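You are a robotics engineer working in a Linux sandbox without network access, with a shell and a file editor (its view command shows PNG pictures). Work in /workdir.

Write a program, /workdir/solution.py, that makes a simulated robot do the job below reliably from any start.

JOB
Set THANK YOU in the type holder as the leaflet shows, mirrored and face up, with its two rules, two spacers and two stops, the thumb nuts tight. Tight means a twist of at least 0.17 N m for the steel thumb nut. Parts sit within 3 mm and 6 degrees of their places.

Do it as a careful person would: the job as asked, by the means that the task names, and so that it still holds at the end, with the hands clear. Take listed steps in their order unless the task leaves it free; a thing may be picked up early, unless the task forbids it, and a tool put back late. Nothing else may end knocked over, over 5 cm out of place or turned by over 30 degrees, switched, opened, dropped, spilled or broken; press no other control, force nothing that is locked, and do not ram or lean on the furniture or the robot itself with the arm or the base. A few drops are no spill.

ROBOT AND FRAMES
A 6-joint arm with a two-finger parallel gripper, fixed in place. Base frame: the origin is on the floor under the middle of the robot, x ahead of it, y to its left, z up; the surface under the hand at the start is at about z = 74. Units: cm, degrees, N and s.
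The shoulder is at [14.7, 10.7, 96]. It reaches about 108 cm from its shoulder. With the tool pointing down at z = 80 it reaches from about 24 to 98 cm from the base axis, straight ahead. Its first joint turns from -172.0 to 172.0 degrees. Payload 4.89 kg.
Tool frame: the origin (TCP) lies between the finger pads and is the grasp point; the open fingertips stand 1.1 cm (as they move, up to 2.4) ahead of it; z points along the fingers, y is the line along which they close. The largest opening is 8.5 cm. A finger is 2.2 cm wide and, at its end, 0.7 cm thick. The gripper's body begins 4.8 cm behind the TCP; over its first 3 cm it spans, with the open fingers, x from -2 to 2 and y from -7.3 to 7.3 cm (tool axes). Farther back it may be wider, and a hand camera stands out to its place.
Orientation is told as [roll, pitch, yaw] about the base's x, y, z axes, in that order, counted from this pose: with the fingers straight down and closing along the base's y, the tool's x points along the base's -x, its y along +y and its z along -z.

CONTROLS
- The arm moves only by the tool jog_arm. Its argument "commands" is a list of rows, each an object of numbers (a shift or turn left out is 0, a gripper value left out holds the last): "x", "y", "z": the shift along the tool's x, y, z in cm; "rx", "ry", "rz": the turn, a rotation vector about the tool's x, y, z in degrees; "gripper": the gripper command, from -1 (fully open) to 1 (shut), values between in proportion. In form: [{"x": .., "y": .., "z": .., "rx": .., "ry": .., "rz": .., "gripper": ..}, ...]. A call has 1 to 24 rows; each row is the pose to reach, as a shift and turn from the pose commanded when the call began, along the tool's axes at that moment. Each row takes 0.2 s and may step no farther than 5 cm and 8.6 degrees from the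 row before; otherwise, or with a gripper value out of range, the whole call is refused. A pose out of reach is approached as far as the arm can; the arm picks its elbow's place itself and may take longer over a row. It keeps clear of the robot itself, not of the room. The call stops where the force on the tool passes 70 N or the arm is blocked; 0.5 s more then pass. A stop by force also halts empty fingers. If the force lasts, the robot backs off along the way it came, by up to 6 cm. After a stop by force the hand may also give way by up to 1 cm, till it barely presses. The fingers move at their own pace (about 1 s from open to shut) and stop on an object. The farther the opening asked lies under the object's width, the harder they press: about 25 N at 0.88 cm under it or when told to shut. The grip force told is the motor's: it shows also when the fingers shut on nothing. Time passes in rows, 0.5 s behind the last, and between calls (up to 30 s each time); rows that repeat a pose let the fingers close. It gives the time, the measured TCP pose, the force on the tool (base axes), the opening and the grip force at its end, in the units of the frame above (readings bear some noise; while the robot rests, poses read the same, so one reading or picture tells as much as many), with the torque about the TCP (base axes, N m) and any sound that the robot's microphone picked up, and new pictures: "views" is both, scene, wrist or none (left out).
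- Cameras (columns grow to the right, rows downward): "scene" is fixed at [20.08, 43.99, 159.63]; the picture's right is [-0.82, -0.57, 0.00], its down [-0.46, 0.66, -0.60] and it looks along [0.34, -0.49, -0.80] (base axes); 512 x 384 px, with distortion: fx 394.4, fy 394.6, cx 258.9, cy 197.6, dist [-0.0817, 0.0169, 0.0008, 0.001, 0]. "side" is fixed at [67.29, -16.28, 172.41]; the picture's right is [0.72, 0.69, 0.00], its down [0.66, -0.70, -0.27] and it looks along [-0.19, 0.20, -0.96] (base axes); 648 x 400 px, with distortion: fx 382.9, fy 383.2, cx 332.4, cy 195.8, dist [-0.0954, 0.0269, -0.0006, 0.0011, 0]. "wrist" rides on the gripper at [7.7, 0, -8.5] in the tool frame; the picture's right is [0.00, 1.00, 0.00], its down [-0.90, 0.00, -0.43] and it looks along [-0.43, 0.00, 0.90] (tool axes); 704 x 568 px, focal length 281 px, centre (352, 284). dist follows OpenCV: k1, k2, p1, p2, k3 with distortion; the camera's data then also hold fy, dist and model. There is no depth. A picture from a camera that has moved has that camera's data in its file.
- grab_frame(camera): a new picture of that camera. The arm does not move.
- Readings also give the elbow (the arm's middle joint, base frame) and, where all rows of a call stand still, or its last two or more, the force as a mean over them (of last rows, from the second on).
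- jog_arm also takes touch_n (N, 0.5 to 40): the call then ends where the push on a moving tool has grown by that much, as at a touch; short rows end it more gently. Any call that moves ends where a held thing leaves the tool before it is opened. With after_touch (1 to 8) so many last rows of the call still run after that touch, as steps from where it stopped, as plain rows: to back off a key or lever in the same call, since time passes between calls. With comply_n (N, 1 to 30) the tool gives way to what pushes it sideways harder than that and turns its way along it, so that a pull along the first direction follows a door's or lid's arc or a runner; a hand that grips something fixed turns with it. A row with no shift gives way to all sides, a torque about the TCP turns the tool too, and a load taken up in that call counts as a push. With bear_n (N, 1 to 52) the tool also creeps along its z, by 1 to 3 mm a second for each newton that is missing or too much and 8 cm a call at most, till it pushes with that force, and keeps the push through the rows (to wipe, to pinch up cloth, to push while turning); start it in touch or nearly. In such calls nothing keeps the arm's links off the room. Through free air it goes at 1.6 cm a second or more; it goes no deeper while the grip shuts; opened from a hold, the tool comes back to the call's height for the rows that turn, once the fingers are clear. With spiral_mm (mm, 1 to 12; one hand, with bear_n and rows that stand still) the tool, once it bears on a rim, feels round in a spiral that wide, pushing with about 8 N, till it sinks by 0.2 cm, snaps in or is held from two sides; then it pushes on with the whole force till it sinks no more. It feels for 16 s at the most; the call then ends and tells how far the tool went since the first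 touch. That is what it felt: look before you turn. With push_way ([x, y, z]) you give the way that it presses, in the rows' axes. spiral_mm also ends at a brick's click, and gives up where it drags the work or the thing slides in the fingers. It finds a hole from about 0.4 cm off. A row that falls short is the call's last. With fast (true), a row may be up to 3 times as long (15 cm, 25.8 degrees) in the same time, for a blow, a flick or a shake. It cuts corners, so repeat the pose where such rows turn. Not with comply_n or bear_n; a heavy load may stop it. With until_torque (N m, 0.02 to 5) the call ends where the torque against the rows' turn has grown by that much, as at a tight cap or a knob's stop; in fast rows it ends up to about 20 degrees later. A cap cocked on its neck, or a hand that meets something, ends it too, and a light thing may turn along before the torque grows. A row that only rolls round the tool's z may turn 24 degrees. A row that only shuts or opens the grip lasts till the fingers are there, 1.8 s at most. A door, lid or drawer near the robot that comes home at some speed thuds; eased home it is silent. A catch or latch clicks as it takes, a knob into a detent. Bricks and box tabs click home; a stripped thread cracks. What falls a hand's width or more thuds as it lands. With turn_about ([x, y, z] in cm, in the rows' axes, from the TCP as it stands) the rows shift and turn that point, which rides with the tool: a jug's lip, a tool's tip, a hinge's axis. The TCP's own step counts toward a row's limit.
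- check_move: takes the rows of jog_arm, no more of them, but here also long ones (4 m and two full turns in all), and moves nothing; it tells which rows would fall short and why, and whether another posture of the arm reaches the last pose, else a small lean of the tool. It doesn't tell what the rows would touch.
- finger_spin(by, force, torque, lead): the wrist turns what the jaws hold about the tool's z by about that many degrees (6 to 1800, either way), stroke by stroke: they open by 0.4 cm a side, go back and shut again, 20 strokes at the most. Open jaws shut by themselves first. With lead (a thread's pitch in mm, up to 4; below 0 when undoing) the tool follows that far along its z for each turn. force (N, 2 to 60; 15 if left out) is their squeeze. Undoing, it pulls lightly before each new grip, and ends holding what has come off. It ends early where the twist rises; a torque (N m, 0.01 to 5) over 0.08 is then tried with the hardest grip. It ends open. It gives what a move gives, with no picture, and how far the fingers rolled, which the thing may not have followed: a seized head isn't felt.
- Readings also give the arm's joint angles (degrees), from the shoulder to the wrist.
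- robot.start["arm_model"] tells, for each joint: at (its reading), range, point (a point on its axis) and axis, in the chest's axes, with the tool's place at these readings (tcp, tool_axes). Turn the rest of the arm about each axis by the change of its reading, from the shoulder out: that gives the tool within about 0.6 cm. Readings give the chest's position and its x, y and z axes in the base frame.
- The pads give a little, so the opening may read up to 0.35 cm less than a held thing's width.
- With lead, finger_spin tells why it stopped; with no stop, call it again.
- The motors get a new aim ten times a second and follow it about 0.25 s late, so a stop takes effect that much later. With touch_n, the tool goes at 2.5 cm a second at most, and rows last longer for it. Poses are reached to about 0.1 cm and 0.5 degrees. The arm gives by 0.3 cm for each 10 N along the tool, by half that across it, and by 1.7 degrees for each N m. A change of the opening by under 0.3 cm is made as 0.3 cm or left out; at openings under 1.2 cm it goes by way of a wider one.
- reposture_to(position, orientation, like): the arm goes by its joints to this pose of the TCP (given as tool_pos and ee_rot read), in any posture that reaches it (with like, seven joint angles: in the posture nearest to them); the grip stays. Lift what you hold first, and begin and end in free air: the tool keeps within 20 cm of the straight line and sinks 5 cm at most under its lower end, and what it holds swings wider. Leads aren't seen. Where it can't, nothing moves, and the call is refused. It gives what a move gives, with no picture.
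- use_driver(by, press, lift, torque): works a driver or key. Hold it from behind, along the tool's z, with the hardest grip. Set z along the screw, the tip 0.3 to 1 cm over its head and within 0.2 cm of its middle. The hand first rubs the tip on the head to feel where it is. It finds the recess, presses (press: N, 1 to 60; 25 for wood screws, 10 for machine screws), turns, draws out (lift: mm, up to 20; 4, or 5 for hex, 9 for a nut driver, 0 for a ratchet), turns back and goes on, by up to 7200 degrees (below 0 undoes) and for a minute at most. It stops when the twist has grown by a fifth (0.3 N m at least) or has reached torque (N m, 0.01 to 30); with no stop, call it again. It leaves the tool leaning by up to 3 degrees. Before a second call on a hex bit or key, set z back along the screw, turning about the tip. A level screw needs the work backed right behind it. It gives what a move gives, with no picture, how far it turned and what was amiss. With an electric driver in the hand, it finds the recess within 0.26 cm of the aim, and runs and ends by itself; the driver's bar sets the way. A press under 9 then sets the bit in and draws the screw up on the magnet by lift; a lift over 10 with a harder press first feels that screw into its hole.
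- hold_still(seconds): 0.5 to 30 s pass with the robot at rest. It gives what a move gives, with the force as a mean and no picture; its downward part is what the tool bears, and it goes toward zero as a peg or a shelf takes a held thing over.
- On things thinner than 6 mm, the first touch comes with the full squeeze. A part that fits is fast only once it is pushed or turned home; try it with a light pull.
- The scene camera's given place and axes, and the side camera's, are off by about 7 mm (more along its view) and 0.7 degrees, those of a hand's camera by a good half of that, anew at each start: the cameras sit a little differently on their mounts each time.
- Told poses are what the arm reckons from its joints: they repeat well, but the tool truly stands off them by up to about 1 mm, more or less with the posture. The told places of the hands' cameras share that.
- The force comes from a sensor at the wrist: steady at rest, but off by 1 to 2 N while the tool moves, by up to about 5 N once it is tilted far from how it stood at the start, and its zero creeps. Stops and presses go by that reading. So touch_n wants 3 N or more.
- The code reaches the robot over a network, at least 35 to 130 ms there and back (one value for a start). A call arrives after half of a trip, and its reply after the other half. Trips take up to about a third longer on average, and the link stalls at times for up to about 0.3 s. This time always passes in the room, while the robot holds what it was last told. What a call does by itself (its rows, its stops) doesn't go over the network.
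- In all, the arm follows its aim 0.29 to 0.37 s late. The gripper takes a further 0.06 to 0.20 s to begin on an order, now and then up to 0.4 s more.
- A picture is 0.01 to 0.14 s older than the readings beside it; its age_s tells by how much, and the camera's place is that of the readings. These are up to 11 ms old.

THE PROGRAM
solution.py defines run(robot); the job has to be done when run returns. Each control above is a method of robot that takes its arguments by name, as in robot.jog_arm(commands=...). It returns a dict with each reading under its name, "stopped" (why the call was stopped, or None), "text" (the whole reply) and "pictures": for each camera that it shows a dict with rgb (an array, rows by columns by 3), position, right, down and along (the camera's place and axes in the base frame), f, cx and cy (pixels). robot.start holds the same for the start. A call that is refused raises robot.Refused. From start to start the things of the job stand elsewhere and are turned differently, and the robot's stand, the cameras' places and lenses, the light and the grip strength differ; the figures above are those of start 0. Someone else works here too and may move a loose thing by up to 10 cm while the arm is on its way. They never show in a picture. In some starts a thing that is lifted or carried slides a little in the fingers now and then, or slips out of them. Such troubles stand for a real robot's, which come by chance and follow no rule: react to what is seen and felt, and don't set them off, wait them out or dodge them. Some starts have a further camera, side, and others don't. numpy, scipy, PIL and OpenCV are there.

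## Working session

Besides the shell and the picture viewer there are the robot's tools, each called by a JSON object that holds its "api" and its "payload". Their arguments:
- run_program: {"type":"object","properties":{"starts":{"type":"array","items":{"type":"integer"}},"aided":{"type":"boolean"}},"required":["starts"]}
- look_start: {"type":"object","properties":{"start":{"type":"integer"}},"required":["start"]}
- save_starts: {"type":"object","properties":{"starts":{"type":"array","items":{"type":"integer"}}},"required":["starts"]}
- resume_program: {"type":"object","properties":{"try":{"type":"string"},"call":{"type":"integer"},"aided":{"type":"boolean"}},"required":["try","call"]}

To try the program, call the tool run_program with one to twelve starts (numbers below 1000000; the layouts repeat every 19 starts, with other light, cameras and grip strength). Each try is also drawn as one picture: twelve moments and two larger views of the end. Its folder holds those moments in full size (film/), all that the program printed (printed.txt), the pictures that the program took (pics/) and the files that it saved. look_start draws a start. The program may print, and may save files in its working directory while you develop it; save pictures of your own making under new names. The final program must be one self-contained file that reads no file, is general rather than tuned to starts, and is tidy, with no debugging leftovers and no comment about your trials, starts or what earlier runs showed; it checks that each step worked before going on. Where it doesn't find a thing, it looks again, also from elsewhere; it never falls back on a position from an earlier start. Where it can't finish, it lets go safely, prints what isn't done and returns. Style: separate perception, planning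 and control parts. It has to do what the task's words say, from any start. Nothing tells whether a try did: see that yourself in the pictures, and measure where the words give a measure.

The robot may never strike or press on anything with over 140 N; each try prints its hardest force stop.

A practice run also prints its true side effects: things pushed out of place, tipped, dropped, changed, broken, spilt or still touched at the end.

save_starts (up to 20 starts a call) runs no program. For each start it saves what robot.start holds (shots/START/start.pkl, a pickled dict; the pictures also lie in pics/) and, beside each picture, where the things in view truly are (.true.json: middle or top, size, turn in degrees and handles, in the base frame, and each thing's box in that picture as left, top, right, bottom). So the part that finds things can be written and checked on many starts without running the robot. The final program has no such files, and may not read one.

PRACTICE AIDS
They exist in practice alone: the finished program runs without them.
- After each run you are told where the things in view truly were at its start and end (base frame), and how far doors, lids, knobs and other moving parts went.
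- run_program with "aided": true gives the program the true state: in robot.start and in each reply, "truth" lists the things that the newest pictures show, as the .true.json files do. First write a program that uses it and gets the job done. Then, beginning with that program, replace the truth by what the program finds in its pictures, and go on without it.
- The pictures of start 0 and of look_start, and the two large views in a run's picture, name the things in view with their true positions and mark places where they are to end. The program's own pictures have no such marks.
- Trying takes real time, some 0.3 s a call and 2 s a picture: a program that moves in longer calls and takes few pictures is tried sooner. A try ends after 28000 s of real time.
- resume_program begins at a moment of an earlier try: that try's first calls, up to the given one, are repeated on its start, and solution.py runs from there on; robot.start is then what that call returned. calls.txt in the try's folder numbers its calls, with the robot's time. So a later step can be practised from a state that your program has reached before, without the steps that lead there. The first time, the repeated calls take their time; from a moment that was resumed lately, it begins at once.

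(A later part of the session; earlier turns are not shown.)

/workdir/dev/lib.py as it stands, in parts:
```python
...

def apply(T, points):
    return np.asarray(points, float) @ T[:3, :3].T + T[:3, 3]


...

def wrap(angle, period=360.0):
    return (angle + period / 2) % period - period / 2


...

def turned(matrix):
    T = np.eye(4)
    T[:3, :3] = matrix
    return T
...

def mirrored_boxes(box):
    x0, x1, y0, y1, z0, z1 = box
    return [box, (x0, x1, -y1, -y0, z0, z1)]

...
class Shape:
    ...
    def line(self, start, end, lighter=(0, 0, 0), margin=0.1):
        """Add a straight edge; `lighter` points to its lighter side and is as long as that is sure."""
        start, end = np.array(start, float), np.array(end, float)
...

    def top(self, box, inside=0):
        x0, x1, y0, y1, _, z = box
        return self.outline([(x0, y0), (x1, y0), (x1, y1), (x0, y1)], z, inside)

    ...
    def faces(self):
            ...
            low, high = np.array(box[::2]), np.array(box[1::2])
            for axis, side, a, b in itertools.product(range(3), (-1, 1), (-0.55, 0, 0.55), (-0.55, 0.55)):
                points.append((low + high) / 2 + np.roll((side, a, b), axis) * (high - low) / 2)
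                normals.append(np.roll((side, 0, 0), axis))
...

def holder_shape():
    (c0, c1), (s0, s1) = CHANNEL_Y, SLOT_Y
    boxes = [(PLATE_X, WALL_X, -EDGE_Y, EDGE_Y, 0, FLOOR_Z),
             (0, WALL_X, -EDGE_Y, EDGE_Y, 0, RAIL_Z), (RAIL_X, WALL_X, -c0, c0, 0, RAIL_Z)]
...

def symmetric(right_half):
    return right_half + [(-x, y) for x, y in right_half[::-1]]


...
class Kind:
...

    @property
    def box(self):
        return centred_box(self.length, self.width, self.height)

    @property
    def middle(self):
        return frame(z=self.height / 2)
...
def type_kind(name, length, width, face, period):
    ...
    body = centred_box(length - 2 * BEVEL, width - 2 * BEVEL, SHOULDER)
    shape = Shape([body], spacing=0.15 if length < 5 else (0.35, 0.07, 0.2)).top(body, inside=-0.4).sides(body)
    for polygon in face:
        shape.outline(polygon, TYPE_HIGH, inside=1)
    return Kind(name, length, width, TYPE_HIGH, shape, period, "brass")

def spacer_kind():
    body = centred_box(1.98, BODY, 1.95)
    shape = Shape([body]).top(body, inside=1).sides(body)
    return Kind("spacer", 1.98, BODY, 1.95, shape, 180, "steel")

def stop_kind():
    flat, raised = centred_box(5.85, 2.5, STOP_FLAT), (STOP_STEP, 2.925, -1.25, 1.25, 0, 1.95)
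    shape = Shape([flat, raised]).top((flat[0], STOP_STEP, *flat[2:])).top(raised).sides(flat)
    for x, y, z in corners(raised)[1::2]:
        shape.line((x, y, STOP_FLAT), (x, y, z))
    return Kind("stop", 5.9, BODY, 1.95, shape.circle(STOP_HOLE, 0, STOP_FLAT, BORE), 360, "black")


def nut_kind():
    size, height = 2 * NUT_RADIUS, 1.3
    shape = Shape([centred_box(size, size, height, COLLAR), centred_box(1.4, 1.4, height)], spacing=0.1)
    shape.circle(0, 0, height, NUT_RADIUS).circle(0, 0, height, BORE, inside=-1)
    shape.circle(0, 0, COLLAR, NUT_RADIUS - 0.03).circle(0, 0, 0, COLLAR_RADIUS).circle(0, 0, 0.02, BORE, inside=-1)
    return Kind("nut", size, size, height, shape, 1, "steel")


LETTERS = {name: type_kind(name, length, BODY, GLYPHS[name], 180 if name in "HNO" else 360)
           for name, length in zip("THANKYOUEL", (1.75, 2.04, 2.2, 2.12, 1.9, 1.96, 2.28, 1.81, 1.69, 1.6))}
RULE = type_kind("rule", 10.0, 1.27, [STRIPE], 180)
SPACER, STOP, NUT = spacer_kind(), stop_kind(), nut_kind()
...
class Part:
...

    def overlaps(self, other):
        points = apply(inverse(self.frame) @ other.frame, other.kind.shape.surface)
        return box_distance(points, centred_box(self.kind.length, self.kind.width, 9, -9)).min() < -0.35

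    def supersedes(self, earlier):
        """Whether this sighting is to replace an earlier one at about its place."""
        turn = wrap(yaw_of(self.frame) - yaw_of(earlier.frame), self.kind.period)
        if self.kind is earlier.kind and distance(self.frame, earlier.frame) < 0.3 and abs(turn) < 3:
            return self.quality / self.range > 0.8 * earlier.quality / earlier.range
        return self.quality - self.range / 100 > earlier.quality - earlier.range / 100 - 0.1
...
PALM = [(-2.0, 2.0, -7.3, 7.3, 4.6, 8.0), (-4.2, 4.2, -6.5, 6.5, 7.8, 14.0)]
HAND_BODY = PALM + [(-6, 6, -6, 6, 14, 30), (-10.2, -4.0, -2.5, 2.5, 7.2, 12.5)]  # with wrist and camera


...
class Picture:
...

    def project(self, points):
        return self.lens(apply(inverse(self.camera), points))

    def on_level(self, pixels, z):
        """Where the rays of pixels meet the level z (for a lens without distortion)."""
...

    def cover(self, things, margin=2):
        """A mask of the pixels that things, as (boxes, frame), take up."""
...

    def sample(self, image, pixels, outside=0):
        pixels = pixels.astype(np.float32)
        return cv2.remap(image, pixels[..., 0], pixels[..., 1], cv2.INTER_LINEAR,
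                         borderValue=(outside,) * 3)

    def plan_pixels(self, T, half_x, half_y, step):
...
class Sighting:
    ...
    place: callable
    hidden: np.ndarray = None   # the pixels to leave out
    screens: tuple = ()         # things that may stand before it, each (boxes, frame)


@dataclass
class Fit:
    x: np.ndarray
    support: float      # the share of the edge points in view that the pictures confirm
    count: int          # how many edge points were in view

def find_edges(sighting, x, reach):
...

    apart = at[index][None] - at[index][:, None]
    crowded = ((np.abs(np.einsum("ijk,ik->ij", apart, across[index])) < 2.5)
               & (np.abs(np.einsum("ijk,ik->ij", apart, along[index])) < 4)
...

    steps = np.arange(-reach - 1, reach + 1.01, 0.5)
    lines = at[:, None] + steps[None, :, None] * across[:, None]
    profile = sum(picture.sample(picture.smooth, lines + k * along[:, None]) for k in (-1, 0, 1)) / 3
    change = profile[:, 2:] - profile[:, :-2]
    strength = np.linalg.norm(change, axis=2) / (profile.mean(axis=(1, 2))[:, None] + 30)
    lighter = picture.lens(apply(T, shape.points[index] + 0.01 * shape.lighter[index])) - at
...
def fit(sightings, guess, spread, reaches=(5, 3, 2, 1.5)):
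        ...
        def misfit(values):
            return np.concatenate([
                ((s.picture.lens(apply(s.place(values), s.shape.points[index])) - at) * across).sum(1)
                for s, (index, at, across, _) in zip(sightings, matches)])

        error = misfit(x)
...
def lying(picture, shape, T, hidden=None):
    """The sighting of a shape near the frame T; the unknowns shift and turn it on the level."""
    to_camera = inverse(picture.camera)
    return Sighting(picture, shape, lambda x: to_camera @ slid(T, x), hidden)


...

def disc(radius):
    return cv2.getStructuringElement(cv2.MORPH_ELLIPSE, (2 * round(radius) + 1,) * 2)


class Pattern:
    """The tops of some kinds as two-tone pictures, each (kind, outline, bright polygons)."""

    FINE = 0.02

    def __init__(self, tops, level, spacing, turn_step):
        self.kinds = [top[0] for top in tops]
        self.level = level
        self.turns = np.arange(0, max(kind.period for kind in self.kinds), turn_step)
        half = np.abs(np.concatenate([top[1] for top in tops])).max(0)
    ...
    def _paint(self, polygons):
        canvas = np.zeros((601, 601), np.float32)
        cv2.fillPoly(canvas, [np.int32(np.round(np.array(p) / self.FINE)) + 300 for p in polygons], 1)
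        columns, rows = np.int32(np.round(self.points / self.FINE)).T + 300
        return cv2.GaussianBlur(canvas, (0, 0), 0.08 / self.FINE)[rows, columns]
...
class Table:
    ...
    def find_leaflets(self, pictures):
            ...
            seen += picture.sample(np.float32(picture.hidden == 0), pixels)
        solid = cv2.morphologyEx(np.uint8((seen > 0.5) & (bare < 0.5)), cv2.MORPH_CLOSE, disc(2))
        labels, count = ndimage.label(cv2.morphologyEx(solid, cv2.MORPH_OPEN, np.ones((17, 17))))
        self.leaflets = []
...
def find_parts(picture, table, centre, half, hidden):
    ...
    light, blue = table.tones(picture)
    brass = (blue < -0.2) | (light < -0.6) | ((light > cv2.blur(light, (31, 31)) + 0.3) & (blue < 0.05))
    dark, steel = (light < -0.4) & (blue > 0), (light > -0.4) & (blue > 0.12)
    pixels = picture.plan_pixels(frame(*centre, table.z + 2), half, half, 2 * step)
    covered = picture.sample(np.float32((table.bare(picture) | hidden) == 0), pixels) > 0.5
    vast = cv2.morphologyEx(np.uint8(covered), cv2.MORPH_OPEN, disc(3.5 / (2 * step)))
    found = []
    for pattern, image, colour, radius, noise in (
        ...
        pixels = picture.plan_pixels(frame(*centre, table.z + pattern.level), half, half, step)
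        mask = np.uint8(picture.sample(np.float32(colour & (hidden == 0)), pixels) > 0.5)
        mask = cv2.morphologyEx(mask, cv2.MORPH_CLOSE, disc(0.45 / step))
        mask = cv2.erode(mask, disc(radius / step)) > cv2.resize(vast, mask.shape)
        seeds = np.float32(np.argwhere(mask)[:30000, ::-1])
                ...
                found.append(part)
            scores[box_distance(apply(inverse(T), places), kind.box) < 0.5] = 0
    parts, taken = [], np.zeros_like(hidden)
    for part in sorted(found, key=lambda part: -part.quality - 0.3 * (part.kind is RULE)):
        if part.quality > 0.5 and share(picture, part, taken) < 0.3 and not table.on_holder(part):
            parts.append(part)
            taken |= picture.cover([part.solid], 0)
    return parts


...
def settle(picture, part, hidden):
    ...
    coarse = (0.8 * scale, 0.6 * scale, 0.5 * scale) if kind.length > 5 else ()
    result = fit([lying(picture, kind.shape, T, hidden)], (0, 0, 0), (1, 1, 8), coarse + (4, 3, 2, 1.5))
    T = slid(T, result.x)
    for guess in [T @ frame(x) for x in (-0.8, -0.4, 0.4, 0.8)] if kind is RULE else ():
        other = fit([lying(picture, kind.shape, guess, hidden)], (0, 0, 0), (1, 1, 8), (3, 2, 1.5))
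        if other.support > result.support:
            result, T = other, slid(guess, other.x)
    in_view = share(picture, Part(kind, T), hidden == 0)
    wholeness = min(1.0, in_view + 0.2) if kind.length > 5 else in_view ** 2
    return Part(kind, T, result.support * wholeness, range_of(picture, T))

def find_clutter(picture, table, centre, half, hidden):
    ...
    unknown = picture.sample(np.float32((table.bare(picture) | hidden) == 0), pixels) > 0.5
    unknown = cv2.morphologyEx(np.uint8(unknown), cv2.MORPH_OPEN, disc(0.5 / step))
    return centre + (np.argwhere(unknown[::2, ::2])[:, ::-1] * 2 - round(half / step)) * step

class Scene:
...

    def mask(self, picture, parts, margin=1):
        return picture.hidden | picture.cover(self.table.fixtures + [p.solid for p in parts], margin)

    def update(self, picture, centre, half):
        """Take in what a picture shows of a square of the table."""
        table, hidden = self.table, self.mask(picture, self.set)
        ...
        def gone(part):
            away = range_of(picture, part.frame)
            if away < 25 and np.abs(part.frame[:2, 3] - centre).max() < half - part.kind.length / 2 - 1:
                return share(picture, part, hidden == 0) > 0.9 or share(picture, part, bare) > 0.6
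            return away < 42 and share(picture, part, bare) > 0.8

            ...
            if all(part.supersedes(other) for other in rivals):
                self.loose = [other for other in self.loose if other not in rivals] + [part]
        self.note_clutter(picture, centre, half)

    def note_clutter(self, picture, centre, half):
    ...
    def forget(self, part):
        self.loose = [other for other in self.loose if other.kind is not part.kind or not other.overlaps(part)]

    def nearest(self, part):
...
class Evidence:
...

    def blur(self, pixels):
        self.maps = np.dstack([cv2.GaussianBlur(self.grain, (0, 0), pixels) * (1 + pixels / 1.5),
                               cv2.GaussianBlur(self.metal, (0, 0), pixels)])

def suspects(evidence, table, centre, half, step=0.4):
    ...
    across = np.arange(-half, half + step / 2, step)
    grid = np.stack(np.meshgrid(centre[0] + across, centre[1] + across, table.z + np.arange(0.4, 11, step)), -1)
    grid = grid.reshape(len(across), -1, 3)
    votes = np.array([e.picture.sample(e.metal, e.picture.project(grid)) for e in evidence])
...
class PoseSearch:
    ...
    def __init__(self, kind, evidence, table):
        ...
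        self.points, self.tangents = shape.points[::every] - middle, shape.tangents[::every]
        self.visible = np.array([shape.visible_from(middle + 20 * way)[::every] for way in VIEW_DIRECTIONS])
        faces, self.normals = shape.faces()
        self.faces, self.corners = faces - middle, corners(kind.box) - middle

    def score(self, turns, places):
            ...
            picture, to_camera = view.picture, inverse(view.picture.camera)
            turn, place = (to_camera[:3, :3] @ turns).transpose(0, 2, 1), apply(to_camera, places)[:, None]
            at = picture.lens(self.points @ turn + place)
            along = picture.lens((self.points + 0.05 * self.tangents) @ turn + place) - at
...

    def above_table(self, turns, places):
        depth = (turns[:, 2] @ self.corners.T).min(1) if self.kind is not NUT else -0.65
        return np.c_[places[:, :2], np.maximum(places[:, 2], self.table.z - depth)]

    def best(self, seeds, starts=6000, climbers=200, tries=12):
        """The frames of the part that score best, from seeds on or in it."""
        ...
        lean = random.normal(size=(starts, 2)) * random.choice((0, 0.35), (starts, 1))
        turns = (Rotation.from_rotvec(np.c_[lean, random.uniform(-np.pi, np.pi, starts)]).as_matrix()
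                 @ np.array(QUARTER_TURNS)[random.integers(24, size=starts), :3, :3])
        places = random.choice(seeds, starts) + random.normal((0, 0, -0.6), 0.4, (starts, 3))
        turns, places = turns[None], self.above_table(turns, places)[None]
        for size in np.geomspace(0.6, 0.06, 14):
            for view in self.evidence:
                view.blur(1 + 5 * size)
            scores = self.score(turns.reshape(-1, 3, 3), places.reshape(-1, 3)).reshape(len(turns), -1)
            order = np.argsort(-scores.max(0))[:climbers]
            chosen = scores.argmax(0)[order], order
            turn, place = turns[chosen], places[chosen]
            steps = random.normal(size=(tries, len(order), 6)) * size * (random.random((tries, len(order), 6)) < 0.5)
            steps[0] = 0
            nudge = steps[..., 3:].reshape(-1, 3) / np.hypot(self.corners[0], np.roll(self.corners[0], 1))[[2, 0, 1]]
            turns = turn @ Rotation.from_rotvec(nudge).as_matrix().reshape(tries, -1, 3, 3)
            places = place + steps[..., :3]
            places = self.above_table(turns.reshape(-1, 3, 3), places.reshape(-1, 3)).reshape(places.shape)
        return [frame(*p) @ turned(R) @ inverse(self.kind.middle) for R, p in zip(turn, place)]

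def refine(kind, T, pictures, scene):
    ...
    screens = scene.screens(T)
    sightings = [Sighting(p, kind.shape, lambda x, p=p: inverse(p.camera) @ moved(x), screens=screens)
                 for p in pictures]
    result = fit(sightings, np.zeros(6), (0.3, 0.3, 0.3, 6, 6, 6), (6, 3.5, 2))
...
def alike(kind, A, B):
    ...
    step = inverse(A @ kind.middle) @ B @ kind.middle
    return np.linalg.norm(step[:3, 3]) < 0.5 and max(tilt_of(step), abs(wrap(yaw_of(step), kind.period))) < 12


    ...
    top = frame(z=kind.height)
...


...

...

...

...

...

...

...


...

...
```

```bash
cd /workdir; cp dev/lib.py dev/lib_old.py; cat > /tmp/tidy.py <<'E'
def sub(path, old, new):
    s=open(path).read(); assert s.count(old)==1,(path,old,s.count(old)); open(path,'w').write(s.replace(old,new))
A,B,C,D,K,P,G,J=['/workdir/src/'+n for n in ('a_geometry.py','b_models.py','c_vision.py','d_finding.py','e_kinematics.py','f_planning.py','g_arm.py','h_job.py')]
# ---- a
sub(A,'''def apply(T, points):
''','''def apply(T, points):
    """Points that are given in the frame T, in its parent's frame."""
''')
sub(A,'''def wrap(angle, period=360.0):
''','''def wrap(angle, period=360.0):
    """The equal angle that is nearest to 0."""
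''')
sub(A,'''def turned(matrix):
''','''def turned(matrix):
    """The frame of a rotation matrix."""
''')
sub(A,'''def mirrored_boxes(box):
''','''def mirrored_boxes(box):
    """A box and its mirror image across y = 0."""
''')
# ---- b
sub(B,'''"""Add a straight edge; `lighter` points to its lighter side and is as long as that is sure."""''','''"""Add a straight edge; `lighter` points to its lighter side, the longer the surer."""''')
sub(B,'''            for axis, side, a, b in itertools.product(range(3), (-1, 1), (-0.55, 0, 0.55), (-0.55, 0.55)):
''','''            for axis, side, a, b in itertools.product(range(3), (-1, 1), (-.55, 0, .55), (-.55, .55)):
'''.replace("for axis, side, a, b in itertools.product(range(3), (-1, 1), (-.55, 0, .55), (-.55, .55)):","spots = itertools.product(range(3), (-1, 1), (-0.55, 0, 0.55), (-0.55, 0.55))\n            for axis, side, a, b in spots:"))
sub(B,'''    def top(self, box, inside=0):
''','''    def top(self, box, inside=0):
        """Add the upper edges of a box."""
''')
sub(B,'''    shape = Shape([body], spacing=0.15 if length < 5 else (0.35, 0.07, 0.2)).top(body, inside=-0.4).sides(body)
''','''    shape = Shape([body], spacing=0.15 if length < 5 else (0.35, 0.07, 0.2))
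    shape.top(body, inside=-0.4).sides(body)
''')
sub(B,'''def spacer_kind():
''','''def spacer_kind():
    """A plain, light block."""
''')
sub(B,'''def stop_kind():
    flat, raised = centred_box(5.85, 2.5, STOP_FLAT), (STOP_STEP, 2.925, -1.25, 1.25, 0, 1.95)
    shape = Shape([flat, raised]).top((flat[0], STOP_STEP, *flat[2:])).top(raised).sides(flat)
    for x, y, z in corners(raised)[1::2]:
''','''def stop_kind():
    """A black bar with a hole for the stud at one end and a head at the other."""
    flat, head = centred_box(5.85, 2.5, STOP_FLAT), (STOP_STEP, 2.925, -1.25, 1.25, 0, 1.95)
    shape = Shape([flat, head]).top((flat[0], STOP_STEP, *flat[2:])).top(head).sides(flat)
    for x, y, z in corners(head)[1::2]:
''')
sub(B,'''def nut_kind():
    size, height = 2 * NUT_RADIUS, 1.3
    shape = Shape([centred_box(size, size, height, COLLAR), centred_box(1.4, 1.4, height)], spacing=0.1)
    shape.circle(0, 0, height, NUT_RADIUS).circle(0, 0, height, BORE, inside=-1)
    shape.circle(0, 0, COLLAR, NUT_RADIUS - 0.03).circle(0, 0, 0, COLLAR_RADIUS).circle(0, 0, 0.02, BORE, inside=-1)
''','''def nut_kind():
    """A round steel head on a low collar."""
    size, height = 2 * NUT_RADIUS, 1.3
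    shape = Shape([centred_box(size, size, height, COLLAR), centred_box(1.4, 1.4, height)], 0.1)
    shape.circle(0, 0, height, NUT_RADIUS).circle(0, 0, height, BORE, inside=-1)
    shape.circle(0, 0, COLLAR, NUT_RADIUS - 0.03).circle(0, 0, 0, COLLAR_RADIUS)
    shape.circle(0, 0, 0.02, BORE, inside=-1)
''')
sub(B,'''LETTERS = {name: type_kind(name, length, BODY, GLYPHS[name], 180 if name in "HNO" else 360)
           for name, length in zip("THANKYOUEL", (1.75, 2.04, 2.2, 2.12, 1.9, 1.96, 2.28, 1.81, 1.69, 1.6))}
''','''SET_WIDTHS = dict(T=1.75, H=2.04, A=2.2, N=2.12, K=1.9, Y=1.96, O=2.28, U=1.81, E=1.69, L=1.6)
LETTERS = {name: type_kind(name, length, BODY, GLYPHS[name], 180 if name in "HNO" else 360)
           for name, length in SET_WIDTHS.items()}
''')
sub(B,'''    def overlaps(self, other):
        points = apply(inverse(self.frame) @ other.frame, other.kind.shape.surface)
        return box_distance(points, centred_box(self.kind.length, self.kind.width, 9, -9)).min() < -0.35
''','''    def overlaps(self, other):
        """Whether two sightings claim the same place."""
        points = apply(inverse(self.frame) @ other.frame, other.kind.shape.surface)
        footprint = centred_box(self.kind.length, self.kind.width, 9, -9)
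        return box_distance(points, footprint).min() < -0.35
''')
sub(B,'''        if self.kind is earlier.kind and distance(self.frame, earlier.frame) < 0.3 and abs(turn) < 3:
''','''        unmoved = distance(self.frame, earlier.frame) < 0.3 and abs(turn) < 3
        if self.kind is earlier.kind and unmoved:
''')
sub(B,'''HAND_BODY = PALM + [(-6, 6, -6, 6, 14, 30), (-10.2, -4.0, -2.5, 2.5, 7.2, 12.5)]  # with wrist and camera
''','''WRIST, CAMERA_HOUSING = (-6, 6, -6, 6, 14, 30), (-10.2, -4.0, -2.5, 2.5, 7.2, 12.5)
HAND_BODY = PALM + [WRIST, CAMERA_HOUSING]
''')
sub(B,'''def holder_shape():
''','''def holder_shape():
    """The plate with its end wall, its rails and its two studs."""
''')
sub(B,'''def symmetric(right_half):
''','''def symmetric(right_half):
    """An outline made of a half and its mirror image."""
''')
# ---- c
sub(C,'''    def project(self, points):
''','''    def project(self, points):
        """The pixels of points that are given in the base frame."""
''')
s=open(C).read()
import re
if sum(open(f).read().count('on_level') for f in (A,B,C,D,K,P,G,J))==1:
    i=s.index('    def on_level'); j=s.index('    def cover'); open(C,'w').write(s[:i]+s[j:]); print('removed on_level')
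sub(C,'''    def sample(self, image, pixels, outside=0):
        pixels = pixels.astype(np.float32)
        return cv2.remap(image, pixels[..., 0], pixels[..., 1], cv2.INTER_LINEAR,
                         borderValue=(outside,) * 3)
''','''    @staticmethod
    def sample(image, pixels):
        """The values of an image at a grid of pixels, 0 outside it."""
        pixels = pixels.astype(np.float32)
        return cv2.remap(image, pixels[..., 0], pixels[..., 1], cv2.INTER_LINEAR)
''')
sub(C,'''class Fit:
    x: np.ndarray
''','''class Fit:
    """The outcome of fitting shapes to pictures."""
    x: np.ndarray       # the unknowns
''')
sub(C,'''    profile = sum(picture.sample(picture.smooth, lines + k * along[:, None]) for k in (-1, 0, 1)) / 3
''','''    profile = sum(picture.sample(picture.smooth, lines + k * along[:, None])
                  for k in (-1, 0, 1)) / 3
''')
sub(C,'''    apart = at[index][None] - at[index][:, None]
''','''    # Edges of different heights that run close together in the picture cannot be told apart.
    apart = at[index][None] - at[index][:, None]
''')
sub(C,'''    steps = np.arange(-reach - 1, reach + 1.01, 0.5)
''','''    # The strongest step of the right sense across each point, the nearer the better.
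    steps = np.arange(-reach - 1, reach + 1.01, 0.5)
''')
sub(C,'''    hidden: np.ndarray = None   # the pixels to leave out
    screens: tuple = ()         # things that may stand before it, each (boxes, frame)
''','''    hidden: np.ndarray = None   # the pixels to leave out
    screens: tuple = ()         # things that may stand before it, each (boxes, frame)

    def pixels(self, x, index):
        """Where some of the shape's edge points show, for the unknowns x."""
        return self.picture.lens(apply(self.place(x), self.shape.points[index]))
''')
sub(C,'''            return np.concatenate([
                ((s.picture.lens(apply(s.place(values), s.shape.points[index])) - at) * across).sum(1)
                for s, (index, at, across, _) in zip(sightings, matches)])
''','''            return np.concatenate([((s.pixels(values, index) - at) * across).sum(1)
                                   for s, (index, at, across, _) in zip(sightings, matches)])
''')
# ---- d
sub(D,'''def disc(radius):
    return cv2.getStructuringElement(cv2.MORPH_ELLIPSE, (2 * round(radius) + 1,) * 2)
''','''def disc(radius):
    return cv2.getStructuringElement(cv2.MORPH_ELLIPSE, (2 * round(radius) + 1,) * 2)


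def opened(mask, radius):
    """A mask without what is narrower than a disc."""
    return cv2.morphologyEx(np.uint8(mask), cv2.MORPH_OPEN, disc(radius))


def closed(mask, radius):
    """A mask without the gaps that are narrower than a disc."""
    return cv2.morphologyEx(np.uint8(mask), cv2.MORPH_CLOSE, disc(radius))
''')
sub(D,'''        cv2.fillPoly(canvas, [np.int32(np.round(np.array(p) / self.FINE)) + 300 for p in polygons], 1)
''','''        outlines = [np.int32(np.round(np.array(p) / self.FINE)) + 300 for p in polygons]
        cv2.fillPoly(canvas, outlines, 1)
''')
sub(D,'''        solid = cv2.morphologyEx(np.uint8((seen > 0.5) & (bare < 0.5)), cv2.MORPH_CLOSE, disc(2))
''','''        solid = closed((seen > 0.5) & (bare < 0.5), 2)
''')
sub(D,'''    brass = (blue < -0.2) | (light < -0.6) | ((light > cv2.blur(light, (31, 31)) + 0.3) & (blue < 0.05))
''','''    shining = light > cv2.blur(light, (31, 31)) + 0.3
    brass = (blue < -0.2) | (light < -0.6) | (shining & (blue < 0.05))
''')
sub(D,'''    vast = cv2.morphologyEx(np.uint8(covered), cv2.MORPH_OPEN, disc(3.5 / (2 * step)))
''','''    vast = opened(covered, 3.5 / (2 * step))
''')
sub(D,'''        mask = np.uint8(picture.sample(np.float32(colour & (hidden == 0)), pixels) > 0.5)
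        mask = cv2.morphologyEx(mask, cv2.MORPH_CLOSE, disc(0.45 / step))
''','''        mask = closed(picture.sample(np.float32(colour & (hidden == 0)), pixels) > 0.5, 0.45 / step)
''')
sub(D,'''            scores[box_distance(apply(inverse(T), places), kind.box) < 0.5] = 0
    parts, taken = [], np.zeros_like(hidden)
''','''            scores[box_distance(apply(inverse(T), places), kind.box) < 0.5] = 0
    return distinct(found, picture, table)


def distinct(found, picture, table):
    """Of the sightings that claim the same pixels, the best ones that stand on the table."""
    parts, taken = [], np.zeros_like(picture.hidden)
''')
sub(D,'''    result = fit([lying(picture, kind.shape, T, hidden)], (0, 0, 0), (1, 1, 8), coarse + (4, 3, 2, 1.5))
    T = slid(T, result.x)
    for guess in [T @ frame(x) for x in (-0.8, -0.4, 0.4, 0.8)] if kind is RULE else ():
        other = fit([lying(picture, kind.shape, guess, hidden)], (0, 0, 0), (1, 1, 8), (3, 2, 1.5))
''','''
    def fitted(guess, reaches):
        return fit([lying(picture, kind.shape, guess, hidden)], (0, 0, 0), (1, 1, 8), reaches)

    result = fitted(T, coarse + (4, 3, 2, 1.5))
    T = slid(T, result.x)
    for guess in [T @ frame(x) for x in (-0.8, -0.4, 0.4, 0.8)] if kind is RULE else ():
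        other = fitted(guess, (3, 2, 1.5))
''')
sub(D,'''    in_view = share(picture, Part(kind, T), hidden == 0)
    wholeness = min(1.0, in_view + 0.2) if kind.length > 5 else in_view ** 2
''','''    shown = share(picture, Part(kind, T), hidden == 0)
    wholeness = min(1.0, shown + 0.2) if kind.length > 5 else shown ** 2
''')
sub(D,'''    unknown = cv2.morphologyEx(np.uint8(unknown), cv2.MORPH_OPEN, disc(0.5 / step))
''','''    unknown = opened(unknown, 0.5 / step)
''')
sub(D,'''    def mask(self, picture, parts, margin=1):
        return picture.hidden | picture.cover(self.table.fixtures + [p.solid for p in parts], margin)
''','''    def mask(self, picture, parts, margin=1):
        """The pixels that the gripper, the fixtures and some parts take up."""
        things = self.table.fixtures + [part.solid for part in parts]
        return picture.hidden | picture.cover(things, margin)
''')
sub(D,'''            away = range_of(picture, part.frame)
            if away < 25 and np.abs(part.frame[:2, 3] - centre).max() < half - part.kind.length / 2 - 1:
''','''            away = range_of(picture, part.frame)
            inside = np.abs(part.frame[:2, 3] - centre).max() < half - part.kind.length / 2 - 1
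            if away < 25 and inside:
''')
sub(D,'''        self.loose = [other for other in self.loose if other.kind is not part.kind or not other.overlaps(part)]
''','''        self.loose = [other for other in self.loose
                      if other.kind is not part.kind or not other.overlaps(part)]
''')
sub(D,'''    def blur(self, pixels):
''','''    def blur(self, pixels):
        """Set the maps to score poses on; the more blurred, the farther they reach."""
''')
sub(D,'''    grid = np.stack(np.meshgrid(centre[0] + across, centre[1] + across, table.z + np.arange(0.4, 11, step)), -1)
''','''    levels = table.z + np.arange(0.4, 11, step)
    grid = np.stack(np.meshgrid(centre[0] + across, centre[1] + across, levels), -1)
''')
sub(D,'''        self.visible = np.array([shape.visible_from(middle + 20 * way)[::every] for way in VIEW_DIRECTIONS])
''','''        self.visible = np.array([shape.visible_from(middle + 20 * way)[::every]
                                 for way in VIEW_DIRECTIONS])
''')
sub(D,'''            turn, place = (to_camera[:3, :3] @ turns).transpose(0, 2, 1), apply(to_camera, places)[:, None]
''','''            turn = (to_camera[:3, :3] @ turns).transpose(0, 2, 1)
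            place = apply(to_camera, places)[:, None]
''')
sub(D,'''    def above_table(self, turns, places):
''','''    def above_table(self, turns, places):
        """The places, raised where the part would reach into the table."""
''')
sub(D,'''        turns = (Rotation.from_rotvec(np.c_[lean, random.uniform(-np.pi, np.pi, starts)]).as_matrix()
                 @ np.array(QUARTER_TURNS)[random.integers(24, size=starts), :3, :3])
''','''        turns = Rotation.from_rotvec(np.c_[lean, random.uniform(-np.pi, np.pi, starts)]).as_matrix()
        turns = turns @ np.array(QUARTER_TURNS)[random.integers(24, size=starts), :3, :3]
''')
sub(D,'''        turns, places = turns[None], self.above_table(turns, places)[None]
        for size in np.geomspace(0.6, 0.06, 14):
            for view in self.evidence:
                view.blur(1 + 5 * size)
            scores = self.score(turns.reshape(-1, 3, 3), places.reshape(-1, 3)).reshape(len(turns), -1)
            order = np.argsort(-scores.max(0))[:climbers]
            chosen = scores.argmax(0)[order], order
            turn, place = turns[chosen], places[chosen]
            steps = random.normal(size=(tries, len(order), 6)) * size * (random.random((tries, len(order), 6)) < 0.5)
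            steps[0] = 0
            nudge = steps[..., 3:].reshape(-1, 3) / np.hypot(self.corners[0], np.roll(self.corners[0], 1))[[2, 0, 1]]
            turns = turn @ Rotation.from_rotvec(nudge).as_matrix().reshape(tries, -1, 3, 3)
            places = place + steps[..., :3]
            places = self.above_table(turns.reshape(-1, 3, 3), places.reshape(-1, 3)).reshape(places.shape)
''','''        turns, places = turns[None], self.above_table(turns, places)[None]
        for size in np.geomspace(0.6, 0.06, 14):
            for view in self.evidence:
                view.blur(1 + 5 * size)
            scores = self.score(turns.reshape(-1, 3, 3), places.reshape(-1, 3))
            scores = scores.reshape(len(turns), -1)
            order = np.argsort(-scores.max(0))[:climbers]
            chosen = scores.argmax(0)[order], order
            turn, place = turns[chosen], places[chosen]
            turns, places = self.variations(turn, place, size, tries)
''')
sub(D,'''    def best(self, seeds,''','''    def variations(self, turns, places, size, count):
        """Each pose, and others that move the part's corners by about `size` from it."""
        shape = count, len(turns), 6
        steps = self.random.normal(size=shape) * size * (self.random.random(shape) < 0.5)
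        steps[0] = 0
        levers = np.hypot(self.corners[0], np.roll(self.corners[0], 1))[[2, 0, 1]]
        nudges = Rotation.from_rotvec(steps[..., 3:].reshape(-1, 3) / levers).as_matrix()
        turns, places = turns @ nudges.reshape(count, -1, 3, 3), places + steps[..., :3]
        places = self.above_table(turns.reshape(-1, 3, 3), places.reshape(-1, 3))
        return turns, places.reshape(count, -1, 3)

    def best(self, seeds,''')
sub(D,'''    sightings = [Sighting(p, kind.shape, lambda x, p=p: inverse(p.camera) @ moved(x), screens=screens)
''','''    sightings = [Sighting(p, kind.shape, lambda x, p=p: inverse(p.camera) @ moved(x), None, screens)
''')
sub(D,'''    return np.linalg.norm(step[:3, 3]) < 0.5 and max(tilt_of(step), abs(wrap(yaw_of(step), kind.period))) < 12
''','''    turn = max(tilt_of(step), abs(wrap(yaw_of(step), kind.period)))
    return np.linalg.norm(step[:3, 3]) < 0.5 and turn < 12
''')
sub(D,'''    seeds = np.r_[suspects(evidence, table, centre, 3.5 + kind.length / 3), [(*centre, table.z + 4)]]
    turns = [turn for turn in QUARTER_TURNS if np.abs(np.abs(turn[:3, :3]) @ kind.half - kind.half).max() < 0.45]
''','''    seeds = suspects(evidence, table, centre, 3.5 + kind.length / 3)
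    seeds = np.r_[seeds, [(*centre, table.z + 4)]]
    turns = [turn for turn in QUARTER_TURNS  # those that leave the outline much the same
             if np.abs(np.abs(turn[:3, :3]) @ kind.half - kind.half).max() < 0.45]
''')
sub(D,'''    covered = picture.sample(np.float32((table.bare(picture) | scene.mask(picture, [])) == 0), pixels) > 0.5
    vast = cv2.dilate(cv2.morphologyEx(np.uint8(covered), cv2.MORPH_OPEN, disc(3.5 / step)), disc(1 / step))
    metal = np.uint8(picture.sample(Evidence(picture, scene, kind).metal, pixels) > 0.5)
    metal = cv2.morphologyEx(cv2.morphologyEx(metal, cv2.MORPH_CLOSE, disc(2)), cv2.MORPH_OPEN, disc(2))
''','''    known = table.bare(picture) | scene.mask(picture, [])
    covered = picture.sample(np.float32(known == 0), pixels) > 0.5
    vast = cv2.dilate(opened(covered, 3.5 / step), disc(1 / step))
    metal = picture.sample(Evidence(picture, scene, kind).metal, pixels) > 0.5
    metal = opened(closed(metal, 2), 2)
''')
sub(D,'''    to_camera = inverse(picture.camera)
    sighting = Sighting(picture, HOLDER, lambda x: to_camera @ holder @ frame(*x[:3], yaw=x[3]), hidden)
''','''    seen = inverse(picture.camera) @ holder
    sighting = Sighting(picture, HOLDER, lambda x: seen @ frame(*x[:3], yaw=x[3]), hidden)
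''')
sub(D,'''    top = frame(z=kind.height)
    seen = inverse(picture.camera) @ T @ top
    sighting = Sighting(picture, kind.shape, lambda x: seen @ frame(*x) @ inverse(top), hidden, screens)
    result = fit([sighting], np.zeros(6), spread, (6, 4, 3, 2, 1.5))
    return Part(kind, T @ top @ frame(*result.x) @ inverse(top), result.support * (result.count > 20))
''','''    top, to_camera = frame(z=kind.height), inverse(picture.camera)

    def moved(x):
        return T @ top @ frame(*x) @ inverse(top)

    sighting = Sighting(picture, kind.shape, lambda x: to_camera @ moved(x), hidden, screens)
    result = fit([sighting], np.zeros(6), spread, (6, 4, 3, 2, 1.5))
    return Part(kind, moved(result.x), result.support * (result.count > 20))
''')
sub(D,'''        return max((measure_part(picture, kind, T, spread, hidden) for T in guesses), key=lambda part: part.quality)
''','''        parts = [measure_part(picture, kind, T, spread, hidden) for T in guesses]
        return max(parts, key=lambda part: part.quality)
''')
# ---- e
sub(K,'''    def _forward(self, joints):
        turns = Rotation.from_rotvec(self.axes * np.radians(joints - self.home)[:, None]).as_matrix()
''','''    def _forward(self, joints):
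        """The hand's frame, and the joints' places and axes."""
        angles = np.radians(joints - self.home)
        turns = Rotation.from_rotvec(self.axes * angles[:, None]).as_matrix()
''')
sub(K,'''            step = np.degrees(np.linalg.solve(slopes.T @ slopes + 0.5 * np.eye(6), slopes.T @ error))
''','''            damped = slopes.T @ slopes + 0.5 * np.eye(6)
            step = np.degrees(np.linalg.solve(damped, slopes.T @ error))
''')
sub(K,'''        return np.r_[self.radius(place), self.bearing(place), place[2:5], rough + wrap(place[5] - rough)]
''','''        yaw = rough + wrap(place[5] - rough)
        return np.r_[self.radius(place), self.bearing(place), place[2:5], yaw]
''')
# ---- f
sub(P,'''        return f"{self.kind.name} on the {'first' if self.place[1, 3] > 0 else 'second'} line's side"
''','''        return f"{self.kind.name} of line {1 if self.place[1, 3] > 0 else 2}"
''')
sub(P,'''def leaflet_steps():
''','''def leaflet_steps():
    """The leaflet's order: both lines from the end wall on, the stops, the nuts, the rules."""
''')
sub(P,'''                          (NUT, STUD_X, LINE_Y, FLOOR_Z + STOP_FLAT), (RULE, SLOT_X / 2, RULE_Y, FLOOR_Z)):
''','''                          (NUT, STUD_X, LINE_Y, FLOOR_Z + STOP_FLAT),
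                          (RULE, SLOT_X / 2, RULE_Y, FLOOR_Z)):
''')
sub(P,'''    return [Grip(frame(x, 0, tip + finger_reach(kind.width), yaw=turn), kind.width, min(rank, 1), np.eye(4), True)
            for rank, (x, tip, turn) in enumerate(ways)]
''','''    hands = [frame(x, 0, tip + finger_reach(kind.width), yaw=turn) for x, tip, turn in ways]
    return [Grip(hand, kind.width, min(i, 1), np.eye(4), True) for i, hand in enumerate(hands)]
''')
sub(P,'''    lines = [np.linspace(-h, h, round(2 * h / 0.15) + 1) if i != axis else [0.0] for i, h in enumerate(half)]
''','''    lines = [np.linspace(-h, h, round(2 * h / 0.15) + 1) for h in half]
    lines[axis] = [0.0]
''')
sub(P,'''    solid = [np.min([box_distance(end, box) for box in kind.shape.boxes], axis=0) < 0.02 for end in ends]
    return points[solid[0] & solid[1]]
''','''    outside = [np.min([box_distance(end, box) for box in kind.shape.boxes], axis=0) for end in ends]
    return points[np.maximum(*outside) < 0.02]
''')
sub(P,'''    rests = [frame(z=np.abs(turn[2, :3]) @ kind.half) @ turn @ inverse(kind.middle) for turn in faces]
''','''    rests = [raised(turn, np.abs(turn[2, :3]) @ kind.half) @ inverse(kind.middle) for turn in faces]
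''')
sub(P,'''    shifts = np.array([frame(x, 0, z) for x in np.arange(-0.7, 0.8, 0.35) for z in np.arange(-0.9, 0.7, 0.15)])
''','''    shifts = np.array([frame(x, 0, z)
                       for x in np.arange(-0.7, 0.8, 0.35) for z in np.arange(-0.9, 0.7, 0.15)])
''')
sub(P,'''            cost = costs[:, i].min() + 8 * max(0.0, 1.1 - bite[i]) + abs(shifts[i, 0, 3]) + abs(along) / 2
''','''            off_centre = abs(shifts[i, 0, 3]) + abs(along) / 2
            cost = costs[:, i].min() + 8 * max(0.0, 1.1 - bite[i]) + off_centre
''')
sub(P,'''class Grasp:
    grip: Grip
''','''class Grasp:
    """A grip on a part as it lies: the hand's frame, and the opening to get there with."""
    grip: Grip
''')
sub(P,'''        points = np.concatenate(
            [apply(table.holder, HOLDER.surface), self.leaflets,
             np.c_[scene.clutter, np.full(len(scene.clutter), table.z + 2.6)]]
            + [apply(p.frame, p.kind.shape.surface) for p in scene.loose + scene.set if p is not without])
''','''        parts = [part for part in scene.loose + scene.set if part is not without]
        points = np.concatenate([apply(table.holder, HOLDER.surface), self.leaflets,
                                 np.c_[scene.clutter, np.full(len(scene.clutter), table.z + 2.6)]]
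                                + [apply(part.frame, part.kind.shape.surface) for part in parts])
''')
sub(P,'''    def _clearance(hand, boxes, points):
''','''    def _clearance(hand, boxes, points):
        """How far some boxes of the hand stay from the nearest of some points."""
''')
sub(P,'''        hands = np.array([part.frame @ frame(yaw=turn) for turn in turns]) @ np.array([[g.hand] for g in grips])
''','''        frames = np.array([part.frame @ frame(yaw=turn) for turn in turns])
        hands = frames @ np.array([[grip.hand] for grip in grips])
''')
sub(P,'''    def _best(self, candidates, points, hand_now, room):
''','''    def _best(self, candidates, points, hand_now, room):
        """The cheapest grasp among candidates that come with the cheapest grips first."""
''')
sub(P,'''            cost = grip.cost + 4 * (1 - hand[2, 2]) + abs(wrap(yaw_of(hand) - yaw_of(hand_now))) / 360
''','''            turn = abs(wrap(yaw_of(hand) - yaw_of(hand_now)))
            cost = grip.cost + 4 * (1 - hand[2, 2]) + turn / 360
''')
sub(P,'''"""Whether the arm reaches some frames with its wrist well off the table and the leaflets."""''','''"""Whether the arm reaches some frames, its wrist well off the table and the leaflets."""''')
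sub(P,'''"""For a part that is hemmed in: the shut fingers on its top, and a new shift into the open."""''','''"""For a part that is hemmed in: the shut fingers on its top, and a shift to free it."""''')
sub(P,'''        shifts = [2.5 * (self.table.holder @ frame(yaw=turn))[:3, 0] for turn in range(0, 360, 15)]
        shift = min(shifts, key=lambda shift: (sum(math.dist(shift, other) < 2.8 for other in failed),
                                               crowding(shift / 2) + crowding(shift)))
''','''        def rank(shift):
            repeats = sum(math.dist(shift, other) < 2.8 for other in failed)
            return repeats, crowding(shift / 2) + crowding(shift)

        shifts = [2.5 * (self.table.holder @ frame(yaw=turn))[:3, 0] for turn in range(0, 360, 15)]
''')
sub(P,'''            if self._clearance(hand, hand_boxes(0), points) > 0.1 and self.reaches(hand, raised(hand, 6)):
                return hand, shift
''','''            clear = self._clearance(hand, hand_boxes(0), points) > 0.1
            if clear and self.reaches(hand, raised(hand, 6)):
                return hand, min(shifts, key=rank)
''')
sub(P,'''        places = [self.table.middle @ frame(x, y) for x in range(-36, 37, 4) for y in range(-32, 5, 4)]
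        for place in sorted(places, key=lambda T: distance(T, hand_now) + distance(T, self.table.middle)):
''','''        middle = self.table.middle
        places = [middle @ frame(x, y) for x in range(-36, 37, 4) for y in range(-32, 5, 4)]
        for place in sorted(places, key=lambda T: distance(T, hand_now) + distance(T, middle)):
''')
sub(P,'''                if (self._clearance(hand, hand_boxes(5.0), points) > 1.0 and self.reaches(hand, raised(hand, 12))
                        and self._leads_on(Part(kind, T), hand)):
''','''                if (self._clearance(hand, hand_boxes(5.0), points) > 1.0
                        and self.reaches(hand, raised(hand, 12))
                        and self._leads_on(Part(kind, T), hand)):
''')
sub(P,'''        return grasp is not None and (
            grasp.grip.final or flips_needed(part.kind, grasp.grip.rest) < flips_needed(part.kind, part.frame))
''','''        if grasp is None:
            return False
        before, after = (flips_needed(part.kind, T) for T in (part.frame, grasp.grip.rest))
        return grasp.grip.final or after < before
''')
sub(P,'''        return viewpoint(self.kinematics, (*point[:2], self.table.z + height), yaw, pitch,
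                         lambda T: self._clearance(T, hand_boxes(FULL_OPENING), self.leaflets) > 1.5)
''','''        def free(T):
            return self._clearance(T, hand_boxes(FULL_OPENING), self.leaflets) > 1.5

        return viewpoint(self.kinematics, (*point[:2], self.table.z + height), yaw, 0.0, free)
''')
sub(P,"def view(self, point, height, yaw, pitch=0.0):","def view(self, point, height, yaw):")
# ---- g
sub(G,'''        told = re.search(r"([0-9.]+) N m", self.stopped)
        return torque if "torque asked for" in self.stopped else float(told.group(1)) if told else 0.0
''','''        if "torque asked for" in self.stopped:
            return torque
        told = re.search(r"([0-9.]+) N m", self.stopped)
        return float(told.group(1)) if told else 0.0
''')
sub(G,'''        self.mount = np.eye(4)
        self.span = None
''','''        self.mount = np.eye(4)  # how the wrist camera sits off its told frame
        self.span = None        # the width of what the fingers hold
''')
sub(G,'''    FREE_SHIFT, CARRY_SHIFT = 4.6, 2.0

''','')
sub(G,'''    def _read(self, reply):''','''    @property
    def pace(self):
        """The shift per row, which is less with a part in the fingers."""
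        return 2.0 if self.span else 4.6

    def _read(self, reply):''')
sub(G,'''        shift = self.CARRY_SHIFT if self.span else self.FREE_SHIFT
        self.follow(self.kinematics.path(self.hand, self.joints, waypoints, shift), opening)
''','''        self.follow(self.kinematics.path(self.hand, self.joints, waypoints, self.pace), opening)
''')
sub(G,'''    def _rows(self, frames, opening):
''','''    def _rows(self, frames, opening):
        """The rows of jog_arm for some frames of the hand."""
''')
# ---- j
sub(J,'''CALIBRATION_VIEWS = ((-3, 0, 20, 0, 0), (0, 1, 24, 90, 20), (3, 0, 20, 180, 0), (0, -7, 18, 90, -18))
''','''
# Places of the wrist camera, from the holder's middle: x, y and then height, turn, pitch.
CALIBRATION_VIEWS = ((0, -3, 30, 90, 0), (-3, 0, 20, 0, 0), (0, 1, 24, 90, 20),
                     (3, 0, 20, 180, 0), (0, -7, 18, 90, -18))
''')
sub(J,"for view in ((0, -3, 30, 90, 0),) + CALIBRATION_VIEWS:","for view in CALIBRATION_VIEWS:")
sub(J,'''INSPECTION_VIEWS = ((0.7''','''# From a lost part: x and y per unit of height, and turn.
INSPECTION_VIEWS = ((0.7''')
sub(J,'''class Job:
    def __init__''','''class Job:
    """Finds the things, then sets the parts one by one and recovers from what goes wrong."""

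    def __init__''')
sub(J,'''        self.held = self.grip = None    # the part in the fingers, in the hand's frame, and how it is held
        self.near = None                # where the part in work has left the fingers, or should have been
        self.room = 0.0                 # the extra room that the fingers ask for after a bump
        self.glimpsed = []              # where the part in work has been taken to stand, from one picture
        self.dragged = []               # the pulls tried on it, each (place, shift)
''','''        self.held = None    # the part in the fingers, in the hand's frame
        self.grip = None    # how it is held
        self.room = 0.0     # the extra room that the fingers ask for after a bump
        self.near = None    # where the part in work has left the fingers, or should have been
        self.glimpsed = []  # the sightings of it that were trusted without an inspection
        self.dragged = []   # the pulls tried on it, each (place, shift)
''')
sub(J,'''        pictures = {name: data for name, data in self.robot.start["pictures"].items() if name != "wrist"}
        for swing in (30, -30, None):
            for data in pictures.values():
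''','''        cameras = [name for name in self.robot.start["pictures"] if name != "wrist"]
        pictures = [self.robot.start["pictures"][name] for name in cameras]
        for swing in (30, -30, None):
            for data in pictures:
''')
sub(J,'''                pictures = {name: self.robot.grab_frame(camera=name)["pictures"][name] for name in pictures}
''','''                pictures = [arm.grab(name) for name in cameras]
''')
sub(G,'''    def look(self):
        """A wrist picture, with the gripper masked."""
        picture = Picture(self.robot.grab_frame(camera="wrist")["pictures"]["wrist"], self.mount)
''','''    def grab(self, camera):
        return self.robot.grab_frame(camera=camera)["pictures"][camera]

    def look(self):
        """A wrist picture, with the gripper masked; widely so till the camera is calibrated."""
        picture = Picture(self.grab("wrist"), self.mount)
''')
sub(J,'''        self.arm.move(viewpoint(self.arm.kinematics, eye, yaw_of(holder) + turn, pitch), opening=FULL_OPENING)
''','''        hand = viewpoint(self.arm.kinematics, eye, yaw_of(holder) + turn, pitch)
        self.arm.move(hand, opening=FULL_OPENING)
''')
sub(J,'''        arm = self.arm
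        shift = arm.CARRY_SHIFT if arm.span else arm.FREE_SHIFT
        arm.follow(self.planner.route(arm.hand, arm.joints, goal, shift), opening)

    def look_at(self, point, height, turn=90):
''','''        """Travel to a frame above the parts."""
        arm = self.arm
        arm.follow(self.planner.route(arm.hand, arm.joints, goal, arm.pace), opening)

    def look_at(self, point, height, turn=90):
        """Take a picture from over a point and bring the scene up to date with it."""
''')
sub(J,'''            fresh = [part for part in new if not any(part.overlaps(other) for other in self.glimpsed)]
''','''            fresh = [part for part in new if not any(map(part.overlaps, self.glimpsed))]
''')
sub(J,'''            new = [part for part in scene.loose
                   if part.kind is kind and not any(part.overlaps(other) for other in others)]
''','''            new = [part for part in scene.loose
                   if part.kind is kind and not any(map(part.overlaps, others))]
''')
sub(J,'''            places = [part.middle[:2] for part in new] + unexplained(picture, scene, kind, 0.8 * height)
''','''            places = [part.middle[:2] for part in new]
            places += unexplained(picture, scene, kind, 0.8 * height)
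''')
sub(J,'''    def plan_grasp(self, part):
''','''    def plan_grasp(self, part):
        """A grasp, after a closer look if need be. A part that offers none is drawn free."""
''')
sub(J,'''        arm.move(grasp.backed_off(max(3.5, part.heights[1] - part.middle[2] + 2)), opening=grasp.opening)
''','''        over_top = max(3.5, part.heights[1] - part.middle[2] + 2)
        arm.move(grasp.backed_off(over_top), opening=grasp.opening)
''')
sub(J,'''        self.held, self.grip = Part(part.kind, frame(x, 0, z) @ inverse(grasp.grip.hand)), grasp.grip
''','''        self.grip = grasp.grip
        self.held = Part(part.kind, frame(x, 0, z) @ inverse(grasp.grip.hand))
''')
sub(J,'''        self.go(raised(T, carry_height(self.held.kind) - self.over_table(T)) @ inverse(self.held.frame))

    def let_go(self, gap=0.8, rise=4.0):
''','''        self.go(self.hand_for(raised(T, carry_height(self.held.kind) - self.over_table(T))))

    def let_go(self, gap=0.8, rise=4.0):
        """Open the fingers a little and draw them up."""
''')
sub(J,'''    def over_table(self, T):''','''    def hand_for(self, T):
        """The hand's frame that puts the held part at the frame T."""
        return T @ inverse(self.held.frame)

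    def over_table(self, T):''')
sub(J,'''        for place in itertools.islice(self.planner.free_places(self.held, self.grip.rest, arm.hand), 0, 5, 2):
''','''        places = self.planner.free_places(self.held, self.grip.rest, arm.hand)
        for place in itertools.islice(places, 0, 5, 2):
''')
sub(J,'''"""How low the held part can be brought before it meets the floor or the fingers the rails."""''','''"""The level where the held part meets the floor, or the fingers meet the rails."""''')
sub(J,'''"""Slide the held part along the holder, at a level, till it meets the wall or its neighbour."""''','''"""Slide the held part along, at a level, till it meets the wall or its neighbour."""''')
sub(J,'''        self.arm.aim(raised(target @ frame(-0.6), RAIL_Z - FLOOR_Z + 0.35) @ inverse(self.held.frame), 0.07)
''','''        self.arm.aim(self.hand_for(raised(target @ frame(-0.6), RAIL_Z - FLOOR_Z + 0.35)), 0.07)
''')
sub(J,"self.arm.aim(above @ inverse(self.held.frame), 0.035)","self.arm.aim(self.hand_for(above), 0.035)")
sub(J,"arm.aim(raised(tipped, RAIL_Z - FLOOR_Z + 0.35) @ inverse(self.held.frame), 0.05)","arm.aim(self.hand_for(raised(tipped, RAIL_Z - FLOOR_Z + 0.35)), 0.05)")
sub(J,'''"""Push the parts that stand in a step's channel up to the end wall, with the shut fingers."""''','''"""Push the parts in a step's channel up to the end wall, with the shut fingers."""''')
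sub(J,'''        seen = measure_part(picture, step.kind, place, (0.3, 0.2, 0.01, 0.1, 0.1, 2), picture.hidden,
                            self.scene.screens(place))
''','''        seen = measure_part(picture, step.kind, place, (0.3, 0.2, 0.01, 0.1, 0.1, 2),
                            picture.hidden, self.scene.screens(place))
''')
sub(J,'''                    self.go(frame(*part.middle[:2], self.table.z + 9, yaw=yaw_of(self.table.holder)))
''','''                    self.go(frame(*part.middle[:2], self.table.z + 9, yaw=yaw_of(holder)))
''')
sub(J,'''        arm, kind = self.arm, step.kind
        for _ in range(6):''','''        arm, kind, holder = self.arm, step.kind, self.table.holder
        for _ in range(6):''')
sub(J,"if step.holds(part, self.table.holder):","if step.holds(part, holder):  # it has fallen into its place")
sub(J,'''def run(robot):
''','''def run(robot):
    """Do the job; print what is left undone if it cannot be finished."""
''')
E
rm -rf src_bak2; cp -r src src_bak2; python /tmp/tidy.py && bash dev/mk.sh final && awk 'length>100 {print FILENAME":"FNR":"$0}' src/*.py; grep -n "outside=\|sample(.*,.*,.*)" src/*.py | grep -v "np.float32(\|lens(" | head; wc -l solution.py
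```

```text
removed on_level
src/c_vision.py:119:    profile = sum(picture.sample(picture.smooth, lines + k * along[:, None])
src/c_vision.py:181:    plan = cv2.GaussianBlur(picture.sample(blueness(picture.smooth), pixels), (0, 0), 0.7)
src/d_finding.py:171:        scores, numbers, turns = pattern.match(picture.sample(image, pixels), seeds, step, noise).T
src/d_finding.py:450:    metal = picture.sample(Evidence(picture, scene, kind).metal, pixels) > 0.5
2175 solution.py
```

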